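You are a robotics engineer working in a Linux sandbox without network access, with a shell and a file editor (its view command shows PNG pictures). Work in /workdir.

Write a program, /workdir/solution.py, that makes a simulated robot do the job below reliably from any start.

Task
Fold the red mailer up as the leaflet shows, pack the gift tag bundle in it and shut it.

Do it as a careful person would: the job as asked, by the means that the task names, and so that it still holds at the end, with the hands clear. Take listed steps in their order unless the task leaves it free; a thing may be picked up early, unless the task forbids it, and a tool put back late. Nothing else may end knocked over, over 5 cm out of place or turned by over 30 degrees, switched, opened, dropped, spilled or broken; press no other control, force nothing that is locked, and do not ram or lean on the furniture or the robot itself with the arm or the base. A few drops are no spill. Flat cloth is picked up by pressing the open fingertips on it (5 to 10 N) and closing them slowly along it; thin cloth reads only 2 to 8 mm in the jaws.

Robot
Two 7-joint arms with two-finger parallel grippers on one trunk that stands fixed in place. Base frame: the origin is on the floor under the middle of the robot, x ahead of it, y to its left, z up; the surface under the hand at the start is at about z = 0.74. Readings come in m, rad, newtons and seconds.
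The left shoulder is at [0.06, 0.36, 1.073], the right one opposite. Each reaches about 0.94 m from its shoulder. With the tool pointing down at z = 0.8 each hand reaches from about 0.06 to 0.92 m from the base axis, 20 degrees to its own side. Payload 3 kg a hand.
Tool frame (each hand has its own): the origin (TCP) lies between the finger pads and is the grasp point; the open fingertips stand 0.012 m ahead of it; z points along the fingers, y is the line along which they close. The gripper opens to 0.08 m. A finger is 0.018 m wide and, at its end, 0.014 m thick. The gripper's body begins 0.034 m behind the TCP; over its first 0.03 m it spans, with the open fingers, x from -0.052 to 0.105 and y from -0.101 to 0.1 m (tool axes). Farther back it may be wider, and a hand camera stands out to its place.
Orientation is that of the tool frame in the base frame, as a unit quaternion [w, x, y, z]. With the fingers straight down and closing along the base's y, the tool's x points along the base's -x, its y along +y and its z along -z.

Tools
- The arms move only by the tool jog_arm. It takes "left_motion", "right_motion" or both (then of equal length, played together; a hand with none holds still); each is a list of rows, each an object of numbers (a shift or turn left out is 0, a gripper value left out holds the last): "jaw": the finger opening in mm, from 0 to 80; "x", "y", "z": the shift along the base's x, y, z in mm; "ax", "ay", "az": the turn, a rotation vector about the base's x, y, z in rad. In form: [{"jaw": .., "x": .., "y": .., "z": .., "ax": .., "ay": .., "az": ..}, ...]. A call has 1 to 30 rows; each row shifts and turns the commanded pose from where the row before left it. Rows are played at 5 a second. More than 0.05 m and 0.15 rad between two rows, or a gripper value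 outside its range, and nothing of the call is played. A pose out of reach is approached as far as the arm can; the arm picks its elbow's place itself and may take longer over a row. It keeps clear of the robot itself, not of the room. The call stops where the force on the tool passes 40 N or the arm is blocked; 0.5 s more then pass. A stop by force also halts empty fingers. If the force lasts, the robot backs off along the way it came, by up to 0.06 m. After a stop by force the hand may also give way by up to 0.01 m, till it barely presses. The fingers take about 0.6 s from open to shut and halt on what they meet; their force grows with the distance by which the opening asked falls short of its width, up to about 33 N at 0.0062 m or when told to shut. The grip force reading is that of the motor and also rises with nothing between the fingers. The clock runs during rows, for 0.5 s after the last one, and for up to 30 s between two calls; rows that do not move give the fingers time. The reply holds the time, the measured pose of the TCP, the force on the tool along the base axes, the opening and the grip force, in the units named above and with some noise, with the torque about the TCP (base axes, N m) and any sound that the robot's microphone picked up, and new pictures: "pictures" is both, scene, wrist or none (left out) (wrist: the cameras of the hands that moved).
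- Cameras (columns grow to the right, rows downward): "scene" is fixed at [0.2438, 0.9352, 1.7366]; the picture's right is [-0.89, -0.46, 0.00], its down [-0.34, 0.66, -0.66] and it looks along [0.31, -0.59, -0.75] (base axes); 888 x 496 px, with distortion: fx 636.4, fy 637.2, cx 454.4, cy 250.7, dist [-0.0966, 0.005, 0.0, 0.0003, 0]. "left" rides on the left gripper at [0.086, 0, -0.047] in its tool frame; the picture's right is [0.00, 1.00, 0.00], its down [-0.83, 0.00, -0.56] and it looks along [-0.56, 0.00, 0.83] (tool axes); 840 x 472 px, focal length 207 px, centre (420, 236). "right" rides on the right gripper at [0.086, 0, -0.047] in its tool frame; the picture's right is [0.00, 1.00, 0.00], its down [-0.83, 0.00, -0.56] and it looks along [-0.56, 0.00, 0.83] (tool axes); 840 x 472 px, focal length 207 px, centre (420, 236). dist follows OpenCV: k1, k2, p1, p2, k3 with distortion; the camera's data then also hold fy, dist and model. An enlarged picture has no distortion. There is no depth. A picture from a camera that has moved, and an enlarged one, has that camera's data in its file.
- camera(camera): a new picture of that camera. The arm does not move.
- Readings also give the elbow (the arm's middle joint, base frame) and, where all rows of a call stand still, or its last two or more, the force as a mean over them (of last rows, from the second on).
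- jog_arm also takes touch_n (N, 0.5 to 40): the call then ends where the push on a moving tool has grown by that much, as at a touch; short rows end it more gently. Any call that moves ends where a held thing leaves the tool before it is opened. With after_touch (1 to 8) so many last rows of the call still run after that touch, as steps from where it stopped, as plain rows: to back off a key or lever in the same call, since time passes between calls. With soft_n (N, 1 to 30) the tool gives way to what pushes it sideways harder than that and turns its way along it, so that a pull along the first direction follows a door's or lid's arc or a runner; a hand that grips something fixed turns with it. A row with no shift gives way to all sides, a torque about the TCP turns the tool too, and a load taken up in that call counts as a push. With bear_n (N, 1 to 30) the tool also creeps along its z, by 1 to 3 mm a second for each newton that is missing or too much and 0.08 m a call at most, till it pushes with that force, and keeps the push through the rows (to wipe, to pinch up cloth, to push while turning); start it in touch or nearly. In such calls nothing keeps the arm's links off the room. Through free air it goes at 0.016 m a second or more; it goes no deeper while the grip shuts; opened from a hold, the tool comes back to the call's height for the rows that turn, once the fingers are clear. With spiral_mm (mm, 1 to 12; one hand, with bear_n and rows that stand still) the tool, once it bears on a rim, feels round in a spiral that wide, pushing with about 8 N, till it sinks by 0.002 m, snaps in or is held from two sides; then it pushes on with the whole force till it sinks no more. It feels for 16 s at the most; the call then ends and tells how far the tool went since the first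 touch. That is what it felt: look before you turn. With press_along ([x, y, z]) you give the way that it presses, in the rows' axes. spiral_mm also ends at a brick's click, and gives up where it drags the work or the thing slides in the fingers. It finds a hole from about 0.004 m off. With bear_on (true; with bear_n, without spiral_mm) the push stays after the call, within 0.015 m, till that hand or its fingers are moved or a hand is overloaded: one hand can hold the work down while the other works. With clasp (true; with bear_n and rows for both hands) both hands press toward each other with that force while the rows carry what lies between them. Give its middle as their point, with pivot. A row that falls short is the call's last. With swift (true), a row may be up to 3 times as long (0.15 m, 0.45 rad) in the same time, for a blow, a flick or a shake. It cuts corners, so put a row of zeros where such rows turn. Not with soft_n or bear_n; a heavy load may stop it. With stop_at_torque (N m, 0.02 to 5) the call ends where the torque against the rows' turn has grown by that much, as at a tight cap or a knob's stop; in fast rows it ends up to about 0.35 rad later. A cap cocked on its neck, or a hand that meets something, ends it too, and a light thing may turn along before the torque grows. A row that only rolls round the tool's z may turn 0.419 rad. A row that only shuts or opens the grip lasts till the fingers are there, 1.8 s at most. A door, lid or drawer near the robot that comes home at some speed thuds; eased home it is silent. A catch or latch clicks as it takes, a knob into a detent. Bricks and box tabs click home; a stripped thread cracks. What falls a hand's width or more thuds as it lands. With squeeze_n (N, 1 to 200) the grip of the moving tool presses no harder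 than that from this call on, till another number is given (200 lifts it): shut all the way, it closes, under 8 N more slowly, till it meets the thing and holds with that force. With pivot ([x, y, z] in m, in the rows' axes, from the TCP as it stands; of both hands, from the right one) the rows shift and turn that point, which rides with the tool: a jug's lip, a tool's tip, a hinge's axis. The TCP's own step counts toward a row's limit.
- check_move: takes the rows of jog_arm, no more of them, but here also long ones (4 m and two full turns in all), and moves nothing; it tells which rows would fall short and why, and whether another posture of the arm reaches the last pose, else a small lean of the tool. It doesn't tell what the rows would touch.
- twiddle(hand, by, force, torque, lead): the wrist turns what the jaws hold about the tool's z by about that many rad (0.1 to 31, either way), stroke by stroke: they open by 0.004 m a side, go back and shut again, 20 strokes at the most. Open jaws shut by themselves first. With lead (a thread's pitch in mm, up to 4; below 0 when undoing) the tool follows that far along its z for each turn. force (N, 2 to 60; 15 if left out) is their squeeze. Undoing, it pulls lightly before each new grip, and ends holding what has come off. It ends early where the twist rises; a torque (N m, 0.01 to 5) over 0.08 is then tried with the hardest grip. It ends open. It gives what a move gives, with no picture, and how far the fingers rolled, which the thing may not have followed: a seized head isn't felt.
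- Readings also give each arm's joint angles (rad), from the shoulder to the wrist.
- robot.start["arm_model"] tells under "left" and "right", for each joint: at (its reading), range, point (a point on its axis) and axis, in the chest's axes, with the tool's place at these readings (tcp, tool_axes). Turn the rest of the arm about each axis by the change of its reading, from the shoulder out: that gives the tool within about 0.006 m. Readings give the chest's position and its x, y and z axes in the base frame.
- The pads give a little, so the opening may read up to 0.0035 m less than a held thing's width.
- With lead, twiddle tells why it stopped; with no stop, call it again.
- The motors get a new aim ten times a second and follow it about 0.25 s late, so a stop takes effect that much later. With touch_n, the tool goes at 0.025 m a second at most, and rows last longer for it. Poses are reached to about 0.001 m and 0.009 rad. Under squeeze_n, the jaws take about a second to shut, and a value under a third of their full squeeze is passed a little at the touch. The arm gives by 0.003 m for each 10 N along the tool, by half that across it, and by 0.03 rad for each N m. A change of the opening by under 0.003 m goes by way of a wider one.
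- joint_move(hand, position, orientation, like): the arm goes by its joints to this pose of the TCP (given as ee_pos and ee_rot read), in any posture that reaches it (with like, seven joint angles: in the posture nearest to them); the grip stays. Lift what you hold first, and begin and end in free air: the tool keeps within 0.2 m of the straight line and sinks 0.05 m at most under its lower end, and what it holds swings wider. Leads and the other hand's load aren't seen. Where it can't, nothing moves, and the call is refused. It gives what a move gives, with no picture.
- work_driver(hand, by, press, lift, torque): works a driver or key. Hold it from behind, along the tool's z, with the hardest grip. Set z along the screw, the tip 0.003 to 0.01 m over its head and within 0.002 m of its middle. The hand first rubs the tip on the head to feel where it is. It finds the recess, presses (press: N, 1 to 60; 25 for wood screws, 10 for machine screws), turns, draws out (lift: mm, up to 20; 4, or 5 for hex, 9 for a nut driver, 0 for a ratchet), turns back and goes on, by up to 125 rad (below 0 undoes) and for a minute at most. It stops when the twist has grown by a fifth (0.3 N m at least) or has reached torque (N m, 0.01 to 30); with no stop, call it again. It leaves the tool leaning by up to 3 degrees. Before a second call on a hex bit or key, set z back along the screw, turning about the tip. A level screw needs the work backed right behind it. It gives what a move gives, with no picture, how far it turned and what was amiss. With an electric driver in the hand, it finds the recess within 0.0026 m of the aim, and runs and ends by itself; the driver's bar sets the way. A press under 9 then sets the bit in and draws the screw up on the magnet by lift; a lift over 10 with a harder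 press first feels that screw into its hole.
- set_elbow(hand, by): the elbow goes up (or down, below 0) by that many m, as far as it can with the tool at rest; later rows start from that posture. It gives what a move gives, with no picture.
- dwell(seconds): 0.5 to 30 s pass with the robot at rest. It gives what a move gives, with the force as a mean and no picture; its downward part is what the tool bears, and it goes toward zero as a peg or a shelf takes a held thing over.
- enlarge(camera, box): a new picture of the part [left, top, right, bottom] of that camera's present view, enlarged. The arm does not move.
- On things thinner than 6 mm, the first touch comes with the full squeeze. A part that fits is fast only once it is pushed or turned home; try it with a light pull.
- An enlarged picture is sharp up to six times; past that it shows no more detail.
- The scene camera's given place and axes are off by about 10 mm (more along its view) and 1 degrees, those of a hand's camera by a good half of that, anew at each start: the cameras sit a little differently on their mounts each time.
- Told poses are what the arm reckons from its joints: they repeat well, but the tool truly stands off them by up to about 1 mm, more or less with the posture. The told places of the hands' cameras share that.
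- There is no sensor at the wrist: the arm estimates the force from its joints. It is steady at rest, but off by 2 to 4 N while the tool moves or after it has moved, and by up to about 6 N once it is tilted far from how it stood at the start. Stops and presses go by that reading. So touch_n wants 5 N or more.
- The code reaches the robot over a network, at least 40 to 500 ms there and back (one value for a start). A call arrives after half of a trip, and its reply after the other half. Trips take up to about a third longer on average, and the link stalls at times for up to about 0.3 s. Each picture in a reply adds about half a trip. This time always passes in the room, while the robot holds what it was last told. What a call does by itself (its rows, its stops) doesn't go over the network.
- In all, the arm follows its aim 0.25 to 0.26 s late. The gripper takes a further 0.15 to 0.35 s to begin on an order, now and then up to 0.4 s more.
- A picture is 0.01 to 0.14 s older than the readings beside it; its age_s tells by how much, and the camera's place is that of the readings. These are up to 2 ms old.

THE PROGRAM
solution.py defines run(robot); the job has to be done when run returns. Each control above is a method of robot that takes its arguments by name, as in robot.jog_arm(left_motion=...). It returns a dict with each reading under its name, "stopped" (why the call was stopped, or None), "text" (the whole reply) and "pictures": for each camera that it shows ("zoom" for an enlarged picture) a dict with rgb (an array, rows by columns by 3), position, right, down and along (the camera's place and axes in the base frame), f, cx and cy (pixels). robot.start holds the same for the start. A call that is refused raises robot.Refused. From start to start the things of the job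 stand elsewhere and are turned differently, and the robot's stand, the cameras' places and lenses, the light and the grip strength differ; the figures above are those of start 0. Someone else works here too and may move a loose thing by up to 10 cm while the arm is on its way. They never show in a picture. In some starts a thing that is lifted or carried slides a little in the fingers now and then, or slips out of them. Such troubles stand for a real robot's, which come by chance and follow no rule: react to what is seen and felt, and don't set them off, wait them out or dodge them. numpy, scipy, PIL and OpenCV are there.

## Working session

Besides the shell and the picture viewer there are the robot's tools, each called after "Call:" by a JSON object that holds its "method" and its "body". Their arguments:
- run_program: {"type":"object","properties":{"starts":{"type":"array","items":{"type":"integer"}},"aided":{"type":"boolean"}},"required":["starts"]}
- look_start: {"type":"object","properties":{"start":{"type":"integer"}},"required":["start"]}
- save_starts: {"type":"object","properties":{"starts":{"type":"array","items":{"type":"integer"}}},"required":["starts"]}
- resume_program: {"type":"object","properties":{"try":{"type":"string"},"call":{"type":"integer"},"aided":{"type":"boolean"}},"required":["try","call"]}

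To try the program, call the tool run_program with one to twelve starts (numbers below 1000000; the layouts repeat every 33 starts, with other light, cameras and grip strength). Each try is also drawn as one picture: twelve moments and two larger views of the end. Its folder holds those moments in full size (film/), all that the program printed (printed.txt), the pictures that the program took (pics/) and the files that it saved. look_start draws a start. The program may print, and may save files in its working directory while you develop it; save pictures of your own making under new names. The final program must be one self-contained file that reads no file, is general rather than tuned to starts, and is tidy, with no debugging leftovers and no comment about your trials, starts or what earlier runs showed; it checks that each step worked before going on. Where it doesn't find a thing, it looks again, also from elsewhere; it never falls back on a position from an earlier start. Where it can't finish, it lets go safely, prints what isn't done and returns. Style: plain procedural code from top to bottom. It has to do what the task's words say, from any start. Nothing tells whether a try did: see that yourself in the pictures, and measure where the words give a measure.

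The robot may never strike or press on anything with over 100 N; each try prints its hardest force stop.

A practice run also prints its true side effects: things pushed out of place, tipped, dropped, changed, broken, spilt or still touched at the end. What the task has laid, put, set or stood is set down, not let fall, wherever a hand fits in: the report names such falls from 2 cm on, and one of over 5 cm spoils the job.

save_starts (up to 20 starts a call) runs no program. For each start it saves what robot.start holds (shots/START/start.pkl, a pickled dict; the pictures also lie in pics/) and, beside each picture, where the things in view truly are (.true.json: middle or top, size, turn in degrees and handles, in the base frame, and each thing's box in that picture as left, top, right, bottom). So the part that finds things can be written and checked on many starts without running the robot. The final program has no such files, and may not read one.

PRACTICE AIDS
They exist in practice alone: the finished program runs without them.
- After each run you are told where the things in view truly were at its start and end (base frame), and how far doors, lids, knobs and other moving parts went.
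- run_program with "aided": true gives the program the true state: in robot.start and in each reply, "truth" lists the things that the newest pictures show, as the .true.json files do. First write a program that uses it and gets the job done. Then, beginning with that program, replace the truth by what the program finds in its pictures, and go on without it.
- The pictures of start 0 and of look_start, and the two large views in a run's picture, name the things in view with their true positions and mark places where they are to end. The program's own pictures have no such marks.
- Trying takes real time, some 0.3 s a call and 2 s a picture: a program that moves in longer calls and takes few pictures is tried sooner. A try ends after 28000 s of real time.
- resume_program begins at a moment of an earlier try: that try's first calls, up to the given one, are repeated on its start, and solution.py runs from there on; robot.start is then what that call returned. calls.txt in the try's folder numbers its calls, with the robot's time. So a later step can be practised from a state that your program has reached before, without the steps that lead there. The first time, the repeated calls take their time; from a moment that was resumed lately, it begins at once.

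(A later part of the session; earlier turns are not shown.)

```bash
cd /workdir && ls && ls dev src runs | head -150 && wc -l src/* dev/*.py
```

```text
dev
pics
runs
shots
solution.py
src
start0
dev:
aid.py
build.py
build.sh
c_steps_047.py
dry.py
e1.py
e10.py
e11.py
e2.py
e3.py
e4.py
e5.py
e6.py
e7.py
e8.py
e9.py
geom_fit.py
kin.py
layouts.pkl
lg.sh
lib.py
mk.sh
mont.py
old
p1.py
poses.pkl
truth.pkl
vis.py
vt1.py
x1.py
x2.py
x3.py

runs:
003_start0
004_start27
005_start27
006_start27
007_start27
008_start27
009_start15
010_start15
011_start15
012_start15
013_start15
014_start15
015_start15
016_start15
017_start15
018_start15
019_start15
020_start15
021_start15
022_start15
023_start15
024_start15
025_start15
026_start15
027_start15
028_start15
029_start15
030_start15
031_start15
032_start15
033_start15
034_start15
035_start15
036_start15
037_start15
038_start15
039_start15
040_start15
041_start15
042_start15
043_start15
044_start15
045_start15
046_start15
047_start15
048_start2
048_start3
048_start32
048_start8
049_start2
049_start3
049_start32
049_start8

src:
a_core.py
b_sight.py
c_steps.py
d_job.py
   184 src/a_core.py
   222 src/b_sight.py
   337 src/c_steps.py
   177 src/d_job.py
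    76 dev/aid.py
    11 dev/build.py
   340 dev/c_steps_047.py
    64 dev/dry.py
    23 dev/e1.py
     8 dev/e10.py
    17 dev/e11.py
    20 dev/e2.py
    12 dev/e3.py
    22 dev/e4.py
    29 dev/e5.py
    26 dev/e6.py
    19 dev/e7.py
    17 dev/e8.py
    20 dev/e9.py
    28 dev/geom_fit.py
    73 dev/kin.py
   133 dev/lib.py
    12 dev/mont.py
    27 dev/p1.py
    13 dev/vis.py
    10 dev/vt1.py
    78 dev/x1.py
    10 dev/x2.py
    21 dev/x3.py
  2029 total
```

```bash
cd /workdir && cat src/a_core.py src/b_sight.py
```

```text
"""Fold a roll-end mailer, pack the gift tag bundle in it and shut it.

Lengths are in mm and angles in degrees; heights count from the mat.  A pose on the mat is
(x, y, yaw).  Mailer axes: u runs along the front wall, v from the front wall to the lid.
"""
import itertools
import re

import cv2
import numpy as np
from scipy.optimize import least_squares
from scipy.spatial.transform import Rotation

MAT = 740.0                      # height of the mat in the base frame
HANDS = ('left', 'right')
SHOULDER = {'left': np.array([60, 360]), 'right': np.array([60, -360])}
REACH = 765                      # from a shoulder, along the mat, with the fingers straight down
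NOSE = (-9, 0, 12)               # fingertip edge away from the hand camera (tool frame)
HEEL = (9, 0, 12)                # fingertip edge on the camera's side
TIP = (0, 0, 12)
TCP = (0, 0, 0)

aim = {}                         # commanded (position, rotation) of each hand
now = {}                         # newest readings
heard = []                       # sounds picked up since the list was last cleared


class Unfinished(Exception):
    """The job cannot go on; the text says what is not done."""


class Blocked(Exception):
    """A move or a grip did not go as planned; the step has to be looked at again."""


# ---------------------------------------------------------------- moving

def turn(axis, degrees):
    return Rotation.from_euler(axis, degrees, degrees=True).as_matrix()


def wrap(degrees):
    return (degrees + 180) % 360 - 180


def place(pose, point):
    """A point given in the axes of a pose on the mat, in the base frame."""
    return np.array([pose[0], pose[1], MAT]) + turn('z', pose[2]) @ np.array(point, float)


def way(pose, point, az, lean=0, spot=TIP, jaw=None):
    """Waypoint that puts a spot of the tool on a point.

    The fingers point down with the camera toward az; lean tips the wrist toward the camera.
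    """
    rot = turn('z', pose[2] + az) @ turn('y', lean) @ np.diag([1.0, -1, -1])
    return place(pose, point) - rot @ np.array(spot, float), rot, jaw


def measured(hand):
    w, x, y, z = now[hand + '_ee_rot']
    return np.array(now[hand + '_ee_pos']) * 1000, Rotation.from_quat([x, y, z, w]).as_matrix()


def note(reply):
    now.update(reply)
    for sounds in re.findall(r'^heard:(.*)', reply['text'], re.MULTILINE):
        heard.extend(sound.strip() for sound in sounds.split(','))


def turn_between(start, end):
    return Rotation.from_matrix(end[1] @ start[1].T).as_rotvec()


def row_between(start, end):
    row = dict(zip(('x', 'y', 'z', 'ax', 'ay', 'az'), map(float, [*(end[0] - start[0]), *turn_between(start, end)])))
    return row if end[2] is None else dict(row, jaw=float(end[2]))


def move(robot, ways, step=45, spin=0.14, **options):
    """Run one or both hands through their waypoints, by at most step mm and spin rad a row."""
    stations = {hand: [aim[hand]] for hand in ways}
    for goals in zip(*ways.values()):
        legs = [(path, path[-1], goal) for path, goal in zip(stations.values(), goals)]
        size = max(max(np.linalg.norm(end[0] - start[0]) / step, np.linalg.norm(turn_between(start, end)) / spin) for _, start, end in legs)
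        for share in np.linspace(0, 1, int(size - 1e-6) + 2)[1:]:
            for path, start, end in legs:
                path.append((start[0] + share * (end[0] - start[0]),
                             Rotation.from_rotvec(share * turn_between(start, end)).as_matrix() @ start[1], end[2]))
    for first in range(0, min(map(len, stations.values())) - 1, 30):
        parts = {hand: path[first:first + 31] for hand, path in stations.items()}
        note(robot.jog_arm(**{hand + '_motion': list(map(row_between, part, part[1:])) for hand, part in parts.items()}, **options))
        if now['stopped']:
            aim.update({hand: measured(hand) for hand in HANDS})
            row = re.search(r'row (\d+)', now['stopped'])
            if not row or 'left the tool' not in now['stopped']:
                raise Blocked
            return move(robot, {hand: path[first + int(row[1]):] for hand, path in stations.items()}, step, spin, **options)
    aim.update({hand: path[-1][:2] for hand, path in stations.items()})
    if any(np.linalg.norm(measured(hand)[0] - aim[hand][0]) > 15 for hand in ways):
        raise Blocked


def shifted(hand, shift, jaw=None):
    return aim[hand][0] + shift, aim[hand][1], jaw


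def raised(hand, height):
    """The hand's present pose, lifted until the TCP is at least that high."""
    return shifted(hand, [0, 0, max(0.0, MAT + height - aim[hand][0][2])])


def bear_down(hand, depth, touch=None):
    """Waypoint that pushes on from a touch by depth, about 2 N for each mm, without skidding outward."""
    position, rot = (touch or aim[hand])[:2]
    inward = SHOULDER[hand] - position[:2]
    return position + depth * np.array([*(0.3 * inward / np.linalg.norm(inward)), -1]), rot, None


def swing(hand, goal):
    """Waypoints to a goal that turn the hand through the side its last joint can reach."""
    middle = 100 if hand == 'left' else -100
    start = aim[hand]
    headings = [middle + wrap(np.degrees(np.arctan2(-rot[0, 1], rot[1, 1])) + 180 - middle) for rot in (start[1], goal[1])]
    tilts = [Rotation.from_matrix(turn('z', -az) @ rot) for az, rot in zip(headings, (start[1], goal[1]))]
    bend = (tilts[1] * tilts[0].inv()).as_rotvec()
    return [(start[0] + t * (goal[0] - start[0]),
             turn('z', headings[0] + t * (headings[1] - headings[0])) @ (Rotation.from_rotvec(t * bend) * tilts[0]).as_matrix(),
             goal[2]) for t in (1 / 3, 2 / 3, 1)]


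def travel(robot, goals, height=225):
    """Up, across and turned, to above a waypoint for each hand."""
    if any(aim[hand][0][2] < MAT + height - 1 for hand in goals):
        move(robot, {hand: [shifted(hand, [0, 0, 4]), shifted(hand, [0, 0, 12]), raised(hand, height)] for hand in goals})
    aim.update({hand: measured(hand) for hand in goals if np.linalg.norm(measured(hand)[0] - aim[hand][0]) > 1.5})
    move(robot, {hand: swing(hand, (np.array([*goal[0][:2], max(goal[0][2], MAT + height)]), goal[1], goal[2]))
                 for hand, goal in goals.items()})


def park(robot, *hands):
    """Take the hands up and aside, open."""
    goals = {hand: way((500, 400 if hand == 'left' else -320, 0), (0, 0, 220), 135 if hand == 'left' else -135, jaw=80) for hand in hands}
    goals = {hand: goal for hand, goal in goals.items() if np.linalg.norm(goal[0] - aim[hand][0]) > 5}
    if goals:
        travel(robot, goals)


def let_go(robot, hand):
    move(robot, {hand: [shifted(hand, [0, 0, 0], 25)] * 3 + [shifted(hand, [0, 0, 40], 40)]})


def back_out(robot):
    """After a blocked move: open what is shut, and draw the hands back the way their fingers point."""
    aim.update({hand: measured(hand) for hand in HANDS})
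    for hand in HANDS:
        jaw = min(80, 1000 * now[hand + '_width'] + 22)
        try:
            move(robot, {hand: [shifted(hand, [0, 0, 0], jaw)] * 3}, squeeze_n=200)
            move(robot, {hand: [shifted(hand, -40 * aim[hand][1][:, 2])]}, step=10)
        except Blocked:
            aim[hand] = measured(hand)


def attempt(robot, step, *details):
    """Do one step and take the hands aside; False if it was blocked."""
    try:
        step(robot, *details)
        park(robot, *HANDS)
        return True
    except Blocked:
        back_out(robot)
        park(robot, *HANDS)
        return False


def until(done, count, fault):
    """Rounds of a loop that repeats a step, count times at most, until it has worked."""
    for _ in range(count):
        if done():
            return
        yield
    if not done():
        raise Unfinished(fault)


# ---------------------------------------------------------------- the mailer's shape

def both_sides(half):
    return half + [(-u, v) for u, v in reversed(half)]


def cut_pattern():
    """Panels of the blank: name, parent, crease (axis, place) and flat outline."""
    panels = [
        ('base', None, None, both_sides([(85.85, -53.5), (85.85, 53.5)])),
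        ('front', 'base', ('v', -53.5), both_sides([(0, -93), (7, -96), (10, -103), (83.35, -103), (83.35, -53.5)])),
        ('back', 'base', ('v', 53.5), both_sides([(83.35, 53.5), (83.35, 103.5)])),
        ('lid', 'back', ('v', 103.5), both_sides([(78.5, 103.5), (78.5, 208)])),
        ('flap', 'lid', ('v', 208), both_sides([(74, 208), (74, 234), (71.3, 244.5), (64, 251.8), (54, 254.5)]))]
    for side in (1, -1):
        ear = [(83.35, 55.5), (133.5, 55.5), (133.5, 86), (110, 100.5), (83.35, 102)]
        for name, parent, crease, outline in (
                ('front ear', 'front', 83.35, [(u, -v) for u, v in ear]),
                ('back ear', 'back', 83.35, ear),
                ('wing', 'lid', 77.45, [(77.45, 105), (100, 119), (112, 135), (120.5, 152), (120.5, 189), (77.45, 204)]),
                ('outer', 'base', 85.85, [(85.85, -54.3), (135.75, -54.3), (135.75, 54.3), (85.85, 54.3)]),
                ('ridge', ('outer', side), 135.75, [(135.75, -53), (140.55, -53), (140.55, 53), (135.75, 53)]),
                ('inner', ('ridge', side), 140.55, [(140.55, -51.5), (190.5, -48.5), (190.5, 48.5), (140.55, 51.5)])):
            panels.append(((name, side), parent, ('u', side * crease), [(side * u, v) for u, v in outline]))
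    return panels


PANELS = cut_pattern()


def panel_corners(pose, folds):
    """Corners of every panel in the base frame; folds maps a panel's name to its angle."""
    frames = {None: (turn('z', pose[2]), place(pose, (0, 0, 1.2)))}
    corners = []
    for name, parent, crease, outline in PANELS:
        rot, origin = frames[parent]
        if folds.get(name):
            axis, at = crease
            point = np.array([at, 0, 0] if axis == 'u' else [0, at, 0])
            bend = turn('y', -np.sign(at) * folds[name]) if axis == 'u' else turn('x', np.sign(at) * folds[name])
            rot, origin = rot @ bend, origin + rot @ (point - bend @ point)
        frames[name] = rot, origin
        corners.append(origin + np.array(outline) @ rot[:, :2].T)
    return corners


# ---------------------------------------------------------------- seeing

CLEAR_ROWS = 280                 # the hand hides the picture below this row
GRID = np.meshgrid(np.arange(250, 1100, 2.0), np.arange(-650, 750, 2.0), indexing='ij')
mount = np.zeros(6)              # error of the right hand camera's told place and axes


def make_view(picture):
    rgb = cv2.GaussianBlur(picture['rgb'].astype(np.float32), (0, 0), 0.7)
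    red, green, blue = np.moveaxis(rgb + 6, 2, 0)
    return dict(origin=np.array(picture['position']) * 1000, f=picture['f'], centre=np.array([picture['cx'], picture['cy']]) - 0.5,
                axes=np.column_stack([picture['right'], picture['down'], picture['along']]),
                light=np.log(red + green + blue), yellow=np.log(green / blue), tint=red - green,
                red=((red > 1.6 * green) & (red > 1.5 * blue) & (green < 1.35 * blue)).astype(np.float32))


def eye(view, error=mount):
    return view['origin'] + view['axes'] @ error[:3], view['axes'] @ Rotation.from_rotvec(error[3:], degrees=True).as_matrix()


def project(view, points, error=mount):
    origin, axes = eye(view, error)
    local = (points - origin) @ axes
    return view['centre'] + view['f'] * local[..., :2] / np.maximum(local[..., 2:], 1)


def sample(image, pixels):
    """Values at pixel positions; NaN outside the clear part of the picture."""
    pixels = np.clip(pixels, -9, 2000).astype(np.float32)
    return cv2.remap(image[:CLEAR_ROWS], pixels[..., 0], pixels[..., 1], cv2.INTER_LINEAR, borderValue=np.nan)


def from_above(view, layer, height=0):
    """A layer of the view laid out on GRID at a height."""
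    return sample(view[layer], project(view, np.stack([*GRID, np.full_like(GRID[0], MAT + height)], -1)))


def filled(shape, polygons):
    mask = np.zeros(shape, np.uint8)
    for polygon in polygons:
        cv2.fillPoly(mask, [np.round(np.clip(polygon, -3000, 3000) * 8).astype(np.int32)], 1, shift=3)
    return mask.astype(np.float32)


def search_mailer(view, folds, about, yaws):
    """Rough pose at which the mailer's outline covers the red best."""
    red = np.nan_to_num(2 * from_above(view, 'red')[::2, ::2] - 1)
    red = cv2.copyMakeBorder(red, 80, 80, 80, 80, cv2.BORDER_CONSTANT, value=0)
    origin = eye(view)[0]
    found = []
    for yaw in yaws:
        cast = [origin + (corners - origin) * (origin[2] - MAT) / (origin[2] - corners[:, 2:]) for corners in panel_corners((*about, yaw), folds)]
        inside = filled((161, 161), [(corners[:, 1::-1] - about[::-1]) / 4 + 80 for corners in cast])
        score = cv2.matchTemplate(red, 1.5 * inside - 0.5 * cv2.dilate(inside, np.ones((9, 9))), cv2.TM_CCORR)
        row, column = np.unravel_index(score.argmax(), score.shape)
        found.append((score.max(), GRID[0][2 * row, 0], GRID[1][0, 2 * column], yaw))
    return max(found)[1:]


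def rim_weights():
    """Matrices that turn the stacked corners into points on the edges and into their directions."""
    points, ways, first = [], [], 0
    total = sum(len(panel[3]) for panel in PANELS)
    for *_, outline in PANELS:
        ends = np.eye(total)[first:first + len(outline)]
        for i in range(len(outline)):
            count = int(np.hypot(*np.subtract(outline[i], outline[i - 1])) // 6)
            points += [ends[i - 1] + (k + 0.5) / count * (ends[i] - ends[i - 1]) for k in range(count)]
            ways += [(ends[i] - ends[i - 1]) / 100] * count
        first += len(outline)
    return np.array(points), np.array(ways)


RIM, RIM_WAYS = rim_weights()


def match_outline(view, corners, error, reach):
    """For the rim points on the model's outline: their normals and where the red ends along them."""
    stacked = np.vstack(corners)
    pixels = project(view, RIM @ stacked, error)
    along = project(view, (RIM + RIM_WAYS) @ stacked, error) - pixels
    normal = along[:, ::-1] * [1, -1] / (np.linalg.norm(along, axis=1, keepdims=True) + 1e-9)
    model = filled(view['red'].shape, [project(view, panel, error) for panel in corners])
    sides = sample(model, pixels[:, None] + np.array([-5, -2.5, 2.5, 5])[:, None] * normal[:, None])
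    outward = (sides[:, 1] > 0.9) & (sides[:, 2:].sum(1) < 0.1)
    inward = (sides[:, 2] > 0.9) & (sides[:, :2].sum(1) < 0.1)
    index = np.flatnonzero(outward | inward)
    if not len(index):
        return index, np.zeros((0, 2)), np.zeros((0, 2)), 0
    normal = normal[index] * np.where(outward[index], 1, -1)[:, None]
    steps = np.arange(-reach - 2, reach + 2.1, 0.5)
    line = pixels[index, None] + steps[:, None] * normal[:, None]
    red, tint = sample(view['red'], line), sample(view['tint'], line)
    drop = np.nan_to_num((tint[:, 2:-6] - tint[:, 6:-2]) * (red[:, :-8] > 0.5) * (red[:, 8:] < 0.5))
    best = (drop / (1 + (steps[4:-4] / reach) ** 2)).argmax(1)
    near = np.clip(drop - 0.6 * drop[np.arange(len(best)), best, None], 0, None) * (abs(np.arange(drop.shape[1]) - best[:, None]) <= 3)
    good = near.sum(1) > 0
    offset = near[good] @ steps[4:-4] / near[good].sum(1)
    return index[good], normal[good], pixels[index[good]] + offset[:, None] * normal[good], len(index)


def fit_mailer(views, pose, folds, loose=(), calibrate=False):
    """Refine the pose, the loose folds and, if asked, the camera's mount on the outline in the views.

    Returns the pose, the folds and the share of the outline that was found where the model has it.
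    """
    start = np.array([*pose, *(folds[name] for name in loose), *(mount if calibrate else ())], float)
    slack = np.array([50, 50, 20] + [8] * len(loose) + [4, 4, 4, 0.5, 0.5, 0.5] * calibrate)

    def unpack(values):
        return panel_corners(values[:3], {**folds, **dict(zip(loose, values[3:]))}), values[-6:] if calibrate else mount

    def misses(values):
        corners, error = unpack(values)
        points = RIM @ np.vstack(corners)
        return np.concatenate([((project(view, points[index], error) - seen) * normal).sum(1)
                               for view, (index, normal, seen, _) in zip(views, matches)] + [(values - start) / slack])
    values = start
    for reach in (20, 14, 9, 6, 4, 3):
        matches = [match_outline(view, *unpack(values), reach) for view in views]
        values = least_squares(misses, values, loss='cauchy', f_scale=reach / 5, x_scale=slack, max_nfev=8).x
    if calibrate:
        mount[:] = values[-6:]
    share = (abs(misses(values)[:-len(start)]) < 1.5).sum() / max(40, sum(match[3] for match in matches))
    return (values[0], values[1], wrap(values[2])), {**folds, **dict(zip(loose, values[3:]))}, share


def steps_across(view, axis, within):
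    """Rise in brightness along x (axis 0) or y (axis 1) that runs straight across a part of GRID."""
    light = np.where(within & (from_above(view, 'red') == 0), from_above(view, 'light'), np.nan)
    rise = np.ma.masked_invalid(np.roll(light, -2, axis) - np.roll(light, 2, axis))
    return np.where(rise.count(1 - axis) > 40, np.ma.median(rise, 1 - axis).filled(0), 0)


def find_table_edge(view):
    """The table's front edge: the long straight step from the dark floor up to its top."""
    rise = steps_across(view, 0, (GRID[0] < eye(view)[0][0] + 30) & (abs(GRID[1] - 50) < 400))
    peak = rise.argmax()
    weight = np.clip(rise - rise[peak] / 2, 0, None) * (abs(np.arange(len(rise)) - peak) < 5)
    return float(weight @ GRID[0][:, 0] / weight.sum()) if rise[peak] > 0.2 else None


def mismatch(view, pose, folds):
    """Number of pixels that are red outside the model's outline or not red inside it."""
    model = filled(view['red'].shape, [project(view, panel) for panel in panel_corners(pose, folds)])
    return abs(model - view['red'])[:CLEAR_ROWS].sum()


def find_bundle(view, edge, about, radius):
    """Pose of the bundle near a place: a tan block of its size with nothing like it round it."""
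    yellow = from_above(view, 'yellow')
    on_mat = (GRID[0] > edge + 30) & (GRID[0] < edge + 420) & (abs(GRID[1]) < 450) & (from_above(view, 'red') == 0)
    if not on_mat.any():
        return None
    plain = np.percentile(yellow[on_mat], 35)
    tan = np.minimum(*(np.nan_to_num((from_above(view, 'yellow', height) - plain) * (1 - from_above(view, 'red', height)))
                       for height in (0, 22)))
    tan = np.clip(tan / 0.4, 0, 1).astype(np.float32)
    allowed = (np.hypot(GRID[0] - about[0], GRID[1] - about[1]) < radius) & (GRID[0] > edge) & (GRID[0] < edge + 450)
    found = []
    for yaw in range(-90, 90, 10):
        inner, outer = (filled((71, 71), [cv2.boxPoints(((35, 35), (length, length - 16), 90 - yaw))]) for length in (39, 58))
        ring = outer - cv2.dilate(inner, np.ones((7, 7)))
        score = cv2.filter2D(tan, -1, inner / inner.sum() - 1.5 * ring / ring.sum()) * allowed
        found.append((score.max(), GRID[0].flat[score.argmax()], GRID[1].flat[score.argmax()], yaw))
    score, *pose = max(found)
    if score < 0.4:
        return None
    points = np.column_stack([axis[cv2.blur(tan, (2, 2)) * tan > 0.4] for axis in GRID])
    points = points[(abs((points - pose[:2]) @ turn('z', pose[2])[:2, :2]) < (48, 33)).all(1)]
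    centre, (length, width), yaw = cv2.minAreaRect(points.astype(np.float32))
    if length < width:
        length, width, yaw = width, length, yaw + 90
    return np.array([*centre, wrap(2 * yaw) / 2] if abs(length - 80) < 12 and abs(width - 48) < 10 else pose)
```

```bash
cd /workdir && cat src/c_steps.py
```

```text
# ---------------------------------------------------------------- shifting the mailer

def apart(pose, other):
    """How far the mailer's rim has to go from one pose to another."""
    return np.hypot(pose[0] - other[0], pose[1] - other[1]) + 2.8 * abs(wrap(pose[2] - other[2]))


def cage(pose, corner, leans, gap, heights=(0, 0)):
    """Waypoints that put the shut fingertips in opposite corners between an ear and a side wall."""
    ways = {}
    for hand, side, lean, height in zip(HANDS, (1, -1), leans, heights):
        sole = np.array([(x, y) for x in (0, 0 if lean else 18) for y in (-13.5, 13.5)]) @ turn('z', pose[2])[:2, :2]
        outward = side * np.array(corner)
        point = outward * (np.array([133.5, 51.5]) + gap - (outward * sole).min(0))
        ways[hand] = way(pose, (*point, height), 180 - pose[2], lean, HEEL, 0)
    return ways


def cage_in_reach(pose, corner, leans):
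    tips = [point[0][:2] for point in cage(pose, corner, leans, 6).values()]
    across = (tips[0][1] - tips[1][1]) / np.linalg.norm(tips[0] - tips[1])
    return across > 0.26 and all(np.linalg.norm(tip - SHOULDER[hand]) < REACH + 3.2 * lean and (not lean or tip[0] > 650)
                                 for hand, tip, lean in zip(HANDS, tips, leans))


def plan_stroke(box, goal, edge):
    """The corners, leans and course of the stroke that brings the blank nearest to a goal."""
    need = wrap(goal[2] - box[2])
    middle = (np.clip(610, edge + 110, edge + 155), goal[1])
    courses = [[box, (*middle, box[2] + twist / 2), (*middle, box[2] + twist), (*goal[:2], box[2] + twist)][:3 + (twist == need)]
               for twist in (need, 0.75 * need, 0.5 * need, 0.25 * need, 0)]
    if abs(need) < 12:
        courses.append([box, (*goal[:2], box[2] + need)])
    strokes = []
    for course, corner, leans in itertools.product(courses, itertools.product((1, -1), repeat=2), ((0, 0), (24, 0), (0, 24))):
        poses = [box] + [pose for start, end in zip(course, course[1:]) for pose in np.linspace(start, end, int(apart(start, end) // 30) + 2)[1:]]
        poses = list(itertools.takewhile(lambda pose: cage_in_reach(pose, corner, leans), poses))
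        if len(poses) > 1:
            left = apart(poses[-1], (*middle, goal[2])) + apart(poses[-1], goal) + 5 * abs(wrap(poses[-1][2] - goal[2]))
            strokes.append((left + max(leans) + len(poses), corner, leans, poses))
    if not strokes:
        raise Unfinished('the blank lies out of reach')
    return min(strokes, key=lambda stroke: stroke[0])[1:]


def slide_blank(robot, corner, leans, poses, edge):
    """Slide the flat blank through poses, caged between two fingertips that skim the mat."""
    box = poses[0]

    def go(pose, gap, *levels, step):
        stations = [cage(pose, corner, leans, gap, level * np.ones(2)) for level in levels]
        move(robot, {hand: [station[hand] for station in stations] for hand in HANDS}, step=step)
        return np.array([(measured(hand)[0] + measured(hand)[1] @ HEEL)[2] - MAT for hand in HANDS])
    start = cage(box, corner, leans, 12)
    travel(robot, start, 150)
    go(box, 12, 30, 8, step=45)
    floor = go(box, 12, 2, -1.5, step=3)
    if max(floor) > 1.5:
        raise Blocked
    floor = np.where([start[hand][0][0] < edge + 15 for hand in HANDS], 0.1, floor)
    level = floor + 1.5
    for pose, gap in [(box, gap) for gap in (12, 9, 5)] + [(pose, 1.5) for pose in poses]:
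        height = go(pose, gap, level, step=6) - floor
        level = level + 0.7 - height + 0.3 * (height < 0.15)
    go(poses[-1], 6, 6, step=6)


def pinch_front_wall(robot, hand, box, u, az, lean=0, height=37):
    def at(z, jaw, v=-54):
        return way(box, (u, v, z), az, lean, TCP, jaw)
    travel(robot, {hand: at(0, 50, -75)})
    move(robot, {hand: [at(120, 50, -70), at(90, 50, -62), at(height, 50, -60), at(height, 25), at(height, 12)]}, step=25)
    move(robot, {hand: [at(height, 0)]})
    if now[hand + '_grip_force'] < 10 or not 0.0007 < now[hand + '_width'] < 0.004:
        raise Blocked


def carry(robot, box, goal, edge):
    """Slide the mailer to a goal by its front wall, turning it where it has room."""
    twist = wrap(goal[2] - box[2])
    x = min(max(edge + 135, goal[0]), 680)
    course = [box, (x, goal[1], box[2] + 0.1 * twist), (x, goal[1], box[2] + 0.85 * twist)] if abs(twist) > 20 else [box]
    course.append((*goal[:2], box[2] + twist))
    poses = [pose for start, end in zip(course, course[1:]) for pose in np.linspace(start, end, int(apart(start, end) // 50) + 2)[1:]]
    pinch_front_wall(robot, 'right', box, 22, 0, 0, 40)
    move(robot, {'right': [way(pose, (22, -54, 41), 0, spot=TCP) for pose in poses]}, step=20)
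    move(robot, {'right': [shifted('right', [0, 0, -1], 20)] + [shifted('right', [0, 0, -1], 30)] * 2})


# ---------------------------------------------------------------- folding

def press(robot, hand, box, point, az, depth):
    """Set the open fingertips on the mailer's floor and push on."""
    def at(z):
        return way(box, (*point, z), az, 24, HEEL, 80)
    travel(robot, {hand: at(0)}, 150)
    move(robot, {hand: [at(40), at(10)]})
    move(robot, {hand: [at(4), at(1), bear_down(hand, depth, at(1))]}, step=3)


def raise_front_wall(robot, box):
    """The wall overhangs the table: hook it from below and bend it well past upright."""
    def at(v, z, lean=18):
        return way(box, (30, v, z), -90, lean, NOSE, 0)

    def on(angle, radius=38):
        return at(-53.5 - radius * np.cos(np.radians(angle)), 0.8 + radius * np.sin(np.radians(angle)), 18 + max(0, angle - 60) / 15)
    press(robot, 'left', box, (-25, 20), 90, 7)
    travel(robot, {'right': at(-118, 0)}, 100)
    move(robot, {'right': [at(-118, -24), at(-106, -24)]}, step=25)
    move(robot, {'right': [at(-101, -24), at(-96, -8), at(-91, 8), at(-86, 19), *map(on, (55, 70, 90, 115, 140))]}, step=6)
    move(robot, {'right': [on(150), on(156)] + [on(162)] * 15}, step=3)
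    move(robot, {'right': [on(140), on(120), on(100, 39), on(80, 41), at(-85, 45), at(-110, 70)]}, step=12)


def raise_back_wall(robot, box):
    """The lid overhangs the table: plough under it, climb down to the wall and bend that."""
    def at(v, z, lean, az=90):
        return way(box, (-42, v, z), az - 10 * np.clip((v - 100) / 130, 0, 1), lean, NOSE, 0)

    def on(angle, radius, lean, az=90, hinge=53.5):
        return at(hinge + radius * np.cos(np.radians(angle)), 0.8 + radius * np.sin(np.radians(angle)), lean, az)

    def fence(v, z):
        return way(box, (0, v, z), -90, 24, HEEL)
    press(robot, 'right', box, (0, -16), -90, 10)
    travel(robot, {'left': at(272, 0, 45)}, 100)
    move(robot, {'left': [at(272, 20, 45), at(272, -8, 45), at(258, -8, 45)]}, step=25)
    move(robot, {'left': [at(250, -8, 45), at(246, 4, 45), at(244, 25, 45)]}, step=4)
    move(robot, {'left': [*(on(angle, 191 - angle / 12, 45) for angle in range(15, 66, 10)), on(75, 185, 48, 100), on(80, 184, 50, 110),
                          on(78, 115, 50, 110), at(84, 100, 32), at(88, 46, 32),
                          on(65, 47, 39), on(80, 47, 38), on(100, 46, 37), on(124, 45, 36)]}, step=12)
    move(robot, {'right': [shifted('right', [0, 0, 5]), fence(-22, 15), fence(-44, 44)]}, step=10)
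    move(robot, {'left': [on(138, 44, 31, hinge=50)]}, step=6)
    move(robot, {'right': [fence(-50, 60), fence(-102, 60), fence(-102, 8), fence(-82, 6)]}, step=20)
    move(robot, {'left': [on(150, 44, 26, hinge=49)] + [on(158, 44, 26, hinge=49)] * 20}, step=3)
    move(robot, {'left': [on(140, 44, 30, hinge=49), on(120, 45, 33, hinge=49), on(100, 45, 36, hinge=49), on(80, 46, 38, hinge=49),
                          at(95, 48, 38), at(140, 60, 38)]}, step=12)
    move(robot, {'right': [fence(-110, 12)]})


def mirrored(box, side, point, az, lean, spot=TIP, jaw=None):
    """Waypoint for the mailer's right side (1) or, mirrored, for its left side (-1)."""
    return way(box, (side * point[0], *point[1:]), az if side > 0 else 180 - az, lean, (spot[0], side * spot[1], spot[2]), jaw)


def hands_for(side):
    """The hand that works on a side of the mailer, and the one that holds."""
    return ('right', 'left') if side > 0 else ('left', 'right')


def fold_ears(robot, box, side):
    """Push the front and the back ear of a side in over the floor, well past square."""
    hand, holder = hands_for(side)

    def front(u, v):
        return mirrored(box, side, (u, v, 30), 0, 30, (-9, -40, 12), 80)

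    def back(u, v, az, lean=30, z=26):
        return mirrored(box, side, (u, v, z), az, lean, (0, 47, 12), 80)
    pinch_front_wall(robot, holder, box, -59 * side, 90 + 90 * side, 33)
    travel(robot, {hand: front(112, -95)})
    move(robot, {hand: [front(112, -95)]})
    move(robot, {hand: [front(112, -62), front(108, -42), front(95, -30), front(80, -22), front(64, -25), front(54, -33), front(50, -41)]}, step=10)
    move(robot, {hand: [front(54, -30), front(66, -20), front(95, -20), front(140, -20),
                        back(165, 30, -45), back(165, 92, -45), back(120, 92, -45)]}, step=30)
    move(robot, {hand: [back(122, 70, -45), back(121, 50, -55), back(112, 32, -65), back(97, 21, -72, 26), back(80, 18, -76, 24),
                        back(63, 24, -78, 22), back(57, 29, -78, 22)]}, step=10)
    move(robot, {hand: [back(63, 22, -78, 22), back(80, 17, -76, 24), back(110, 17, -70, 26), back(150, 5, -60, 28), back(160, 0, -60, 28, 70)]}, step=20)
    let_go(robot, holder)


def roll_side_wall(robot, box, side, flat):
    """Rock the mailer to start a flat side flap, swing that up, then over and down inside."""
    hand, holder = hands_for(side)
    grip, crease = aim[holder], place(box, (85.85 * side, 0, 0.8))

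    def rocked(angle):
        rot = turn('z', box[2]) @ turn('y', side * angle) @ turn('z', -box[2])
        return crease + rot @ (grip[0] - crease) - [0, 0, angle / 12], rot @ grip[1], None

    def at(u, z, az=0, lean=30, jaw=0):
        return mirrored(box, side, (u, -12, z), az, lean, (0, jaw / 2 + 7, 12), jaw)
    travel(robot, {hand: at(290, 18)}, 120)
    if flat:
        move(robot, {holder: [rocked(angle) for angle in (7, 15, 25, 35, 45, 55, 62, 62, 62, 62, 45, 30, 15, 2)]}, step=20)
        move(robot, {holder: [(*grip, 12)] * 5})
        move(robot, {holder: [(*grip, 0)] * 2})
    move(robot, {holder: [bear_down(holder, 3)]}, step=4)
    move(robot, {hand: [at(225, 18), at(195, 18)]}, step=30)
    move(robot, {hand: [at(178, 20), at(168, 38), at(154, 56), at(137, 71), at(118, 79, -15, 30, 20), at(97, 80, -25, 30, 46), at(81, 77, -35, 28, 46),
                        at(66, 70, -55, 22, 46), at(55, 61, -75, 14, 46), at(50, 54, -90, 5, 46), at(48, 42, -90, 5, 46), at(48, 34, -90, 5, 46)]}, step=8)
    for jaw, z in ((35, 32), (35, 24), (32, 17), (27, 12), (20, 13), (13, 14), (0, 15)):
        move(robot, {hand: [mirrored(box, side, (min(83.6, 88 - jaw / 2), -12, z), -90, 0, jaw=jaw)] * 2}, step=4)
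    move(robot, {holder: [bear_down(holder, -3)]})


def lock_side_wall(robot, box, side, first):
    """Press the ridge down with the palm, the wall between the pads, until both tabs click.

    Until one side is locked the back wall leans away and lifts its ear under the ridge, so the
    free hand draws the lid forward.
    """
    hand, holder = hands_for(side)

    def astride(z, jaw):
        return mirrored(box, side, (83.6, -12, z), -90, 0, jaw=jaw)

    def lid(u, v, z):
        return mirrored(box, -side, (u, v, z), 0, 40, jaw=80)
    move(robot, {hand: [astride(15, 10)] * 3})
    move(robot, {hand: [astride(8, 10), bear_down(hand, 7, astride(8, 10))]}, step=3)
    move(robot, {hand: [shifted(hand, [0, 0, 0], 0)] * 3}, squeeze_n=10)
    if first:
        let_go(robot, holder)
        move(robot, {holder: [lid(90, -40, 120), lid(70, 0, 225), lid(55, 105, 225), lid(55, 105, 172)]})
        move(robot, {holder: [lid(55, 14, 172)]}, step=15)
    for _ in range(6):
        if heard.count('click') >= 2 or now[hand + '_wrist_force'][2] > 31:
            break
        move(robot, {hand: [bear_down(hand, 2.5)]}, step=3)
    if first:
        move(robot, {holder: [lid(55, 60, 172), lid(55, 60, 230)]})
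    else:
        let_go(robot, holder)
    move(robot, {hand: [astride(8, 24)] * 3 + [astride(100, 30)]}, squeeze_n=200)


def close_side(robot, box, side, flat, first):
    pinch_front_wall(robot, hands_for(side)[1], box, -59 * side, 90 + 90 * side, 33)
    roll_side_wall(robot, box, side, flat)
    lock_side_wall(robot, box, side, first)


def fold_wing(robot, box, side):
    """Swing a lid wing round with one fingertip, then squeeze it flat so that it stays square."""
    hand, holder = hands_for(side)

    def at(u, v, z=102, jaw=80):
        return mirrored(box, side, (u, v, z), 0, 62, (0, jaw / 2, 12), jaw)

    def on(angle):
        return at(80 + 29 * np.cos(np.radians(angle)), 57 - 29 * np.sin(np.radians(angle)))
    pinch_front_wall(robot, holder, box, -22 * side, 90 + 90 * side, 0, 41)
    travel(robot, {hand: at(165, 88, 170)})
    move(robot, {hand: [at(165, 88), at(110, 88)]}, step=25)
    move(robot, {hand: [on(angle) for angle in range(0, 141, 20)]}, step=7)
    for v, jaw in ((41, 50), (46, 28), (51, 13), (56, 0)):
        move(robot, {hand: [at(55, v, jaw=jaw)] * 3})
    move(robot, {hand: [at(55, 56, jaw=0)] * 5})
    doubled = now[hand + '_width'] > 0.003
    move(robot, {hand: [at(55, 42, jaw=30)] * 2 + [at(60, 20, jaw=70)] * 2})
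    move(robot, {hand: [at(80, 2), at(115, 0), at(165, 0)]}, step=14)
    let_go(robot, holder)
    if not doubled:
        raise Blocked


def shut_lid(robot, box):
    """Lower the lid, bend the tuck flap over the front wall, lift it in behind that and press."""
    def front(v, z, lean=30):
        return way(box, (0, v, z), -90, lean, NOSE, 80)

    def back(v, z, lean, spot=NOSE):
        return way(box, (0, v, z), 90, lean, spot, 80)

    def on(angle):
        return back(53.5 - 37 * np.cos(np.radians(angle)), 51.6 + 37 * np.sin(np.radians(angle)), 26 + angle / 4.5)

    def hinge(lean, depth):
        return bear_down('left', depth, back(49, 52, lean, (6, 0, 12)))
    travel(robot, {'left': back(110, 0, 47), 'right': front(-135, 0, 40)})
    move(robot, {'left': [back(110, 88, 47), back(90, 88, 47), back(75, 88, 47)],
                 'right': [front(-135, 42, 40), front(-70, 42, 40), front(-56, 42, 40)]}, step=20)
    move(robot, {'left': [on(angle) for angle in (95, 80, 65, 50, 38)]}, step=5)
    move(robot, {'right': [front(-135, 42, 40), front(-135, 80)]})
    move(robot, {'left': [on(angle) for angle in (25, 12, 8)]}, step=4)
    move(robot, {'right': [front(-78, 90), front(-78, 58)]}, step=20)
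    move(robot, {'left': [shifted('left', [0, 0, 12]), hinge(38, -12), hinge(38, 0)]}, step=10)
    move(robot, {'left': [hinge(38, 7)]}, step=3)
    move(robot, {'right': [front(-78, 48), front(-76, 38), front(-71, 31), front(-63, 30), front(-58, 40), front(-56, 51), front(-54, 62),
                           front(-51, 72), front(-47, 79)]}, step=4)
    move(robot, {'right': [front(-44, 77), front(-44, 77), front(-46, 66)]}, step=3)
    move(robot, {'left': [hinge(30, 10), hinge(21, 10)]}, step=3, spin=0.07)
    move(robot, {'right': [front(-48, 61), front(-56, 62), front(-66, 64)]}, step=4)
    move(robot, {'left': [hinge(21, 0), hinge(24, -10), back(90, 110, 30)], 'right': [front(-66, 70), front(-66, 85), front(-66, 105)]}, step=15)
    press_lid(robot, box)


def press_lid(robot, box):
    def at(z):
        return way(box, (0, -42, z), -90, 20, HEEL, 80)
    travel(robot, {'right': at(0)}, 110)
    move(robot, {'right': [at(90), at(56)]}, step=5)
    move(robot, {'right': [at(50)] + [at(47)] * 10 + [at(60)]}, step=3)


# ---------------------------------------------------------------- the bundle

def draw_bundle_in(robot, bundle):
    """Draw a far bundle toward the shoulder with the fingertips on its top."""
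    inward = SHOULDER['right'] - bundle[:2]
    pose = (*bundle[:2], np.degrees(np.arctan2(inward[1], inward[0])))

    def at(along, z):
        return way(pose, (along, 0, z), 0, 33, HEEL, 0)
    travel(robot, {'right': at(5, 0)}, 90)
    move(robot, {'right': [at(5, 32)]}, step=20)
    move(robot, {'right': [at(5, 21), at(6, 18)]}, step=3)
    move(robot, {'right': [at(np.linalg.norm(inward) - REACH + 50, 19)]}, step=6)


def over_bundle(bundle, z, jaw=None):
    return way(bundle, (0, 0, z), 180, 4, jaw=jaw)


def move_bundle(robot, bundle, edge, route, height, floor):
    """Take the bundle across its width, carry it along a route at a height and set it down."""
    travel(robot, {'right': over_bundle(bundle, 0, 80)}, 120)
    seen = find_bundle(photograph(robot), edge, bundle, 40)
    if seen is None:
        raise Blocked
    seen[2] = bundle[2] + wrap(2 * (seen[2] - bundle[2])) / 2
    move(robot, {'right': [over_bundle(seen, 34)]}, step=25)
    move(robot, {'right': [over_bundle(seen, 9)]}, step=5, touch_n=12)
    move(robot, {'right': [over_bundle(seen, 9, 55)] * 2 + [over_bundle(seen, 9, 0)] * 2}, squeeze_n=20)
    for pose in route:
        if not 0.044 < now['right_width'] < 0.053:
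            raise Blocked
        travel(robot, {'right': over_bundle(pose, 0)}, height)
    move(robot, {'right': [over_bundle(pose, floor + 20)]}, step=20)
    move(robot, {'right': [over_bundle(pose, floor + 8.5)]}, step=4, touch_n=12)
    move(robot, {'right': [shifted('right', [0, 0, 0], 66)] * 3}, squeeze_n=200)
    move(robot, {'right': [over_bundle(pose, 110)]})
    travel(robot, {'right': over_bundle(route[0], 0)}, 120)
```

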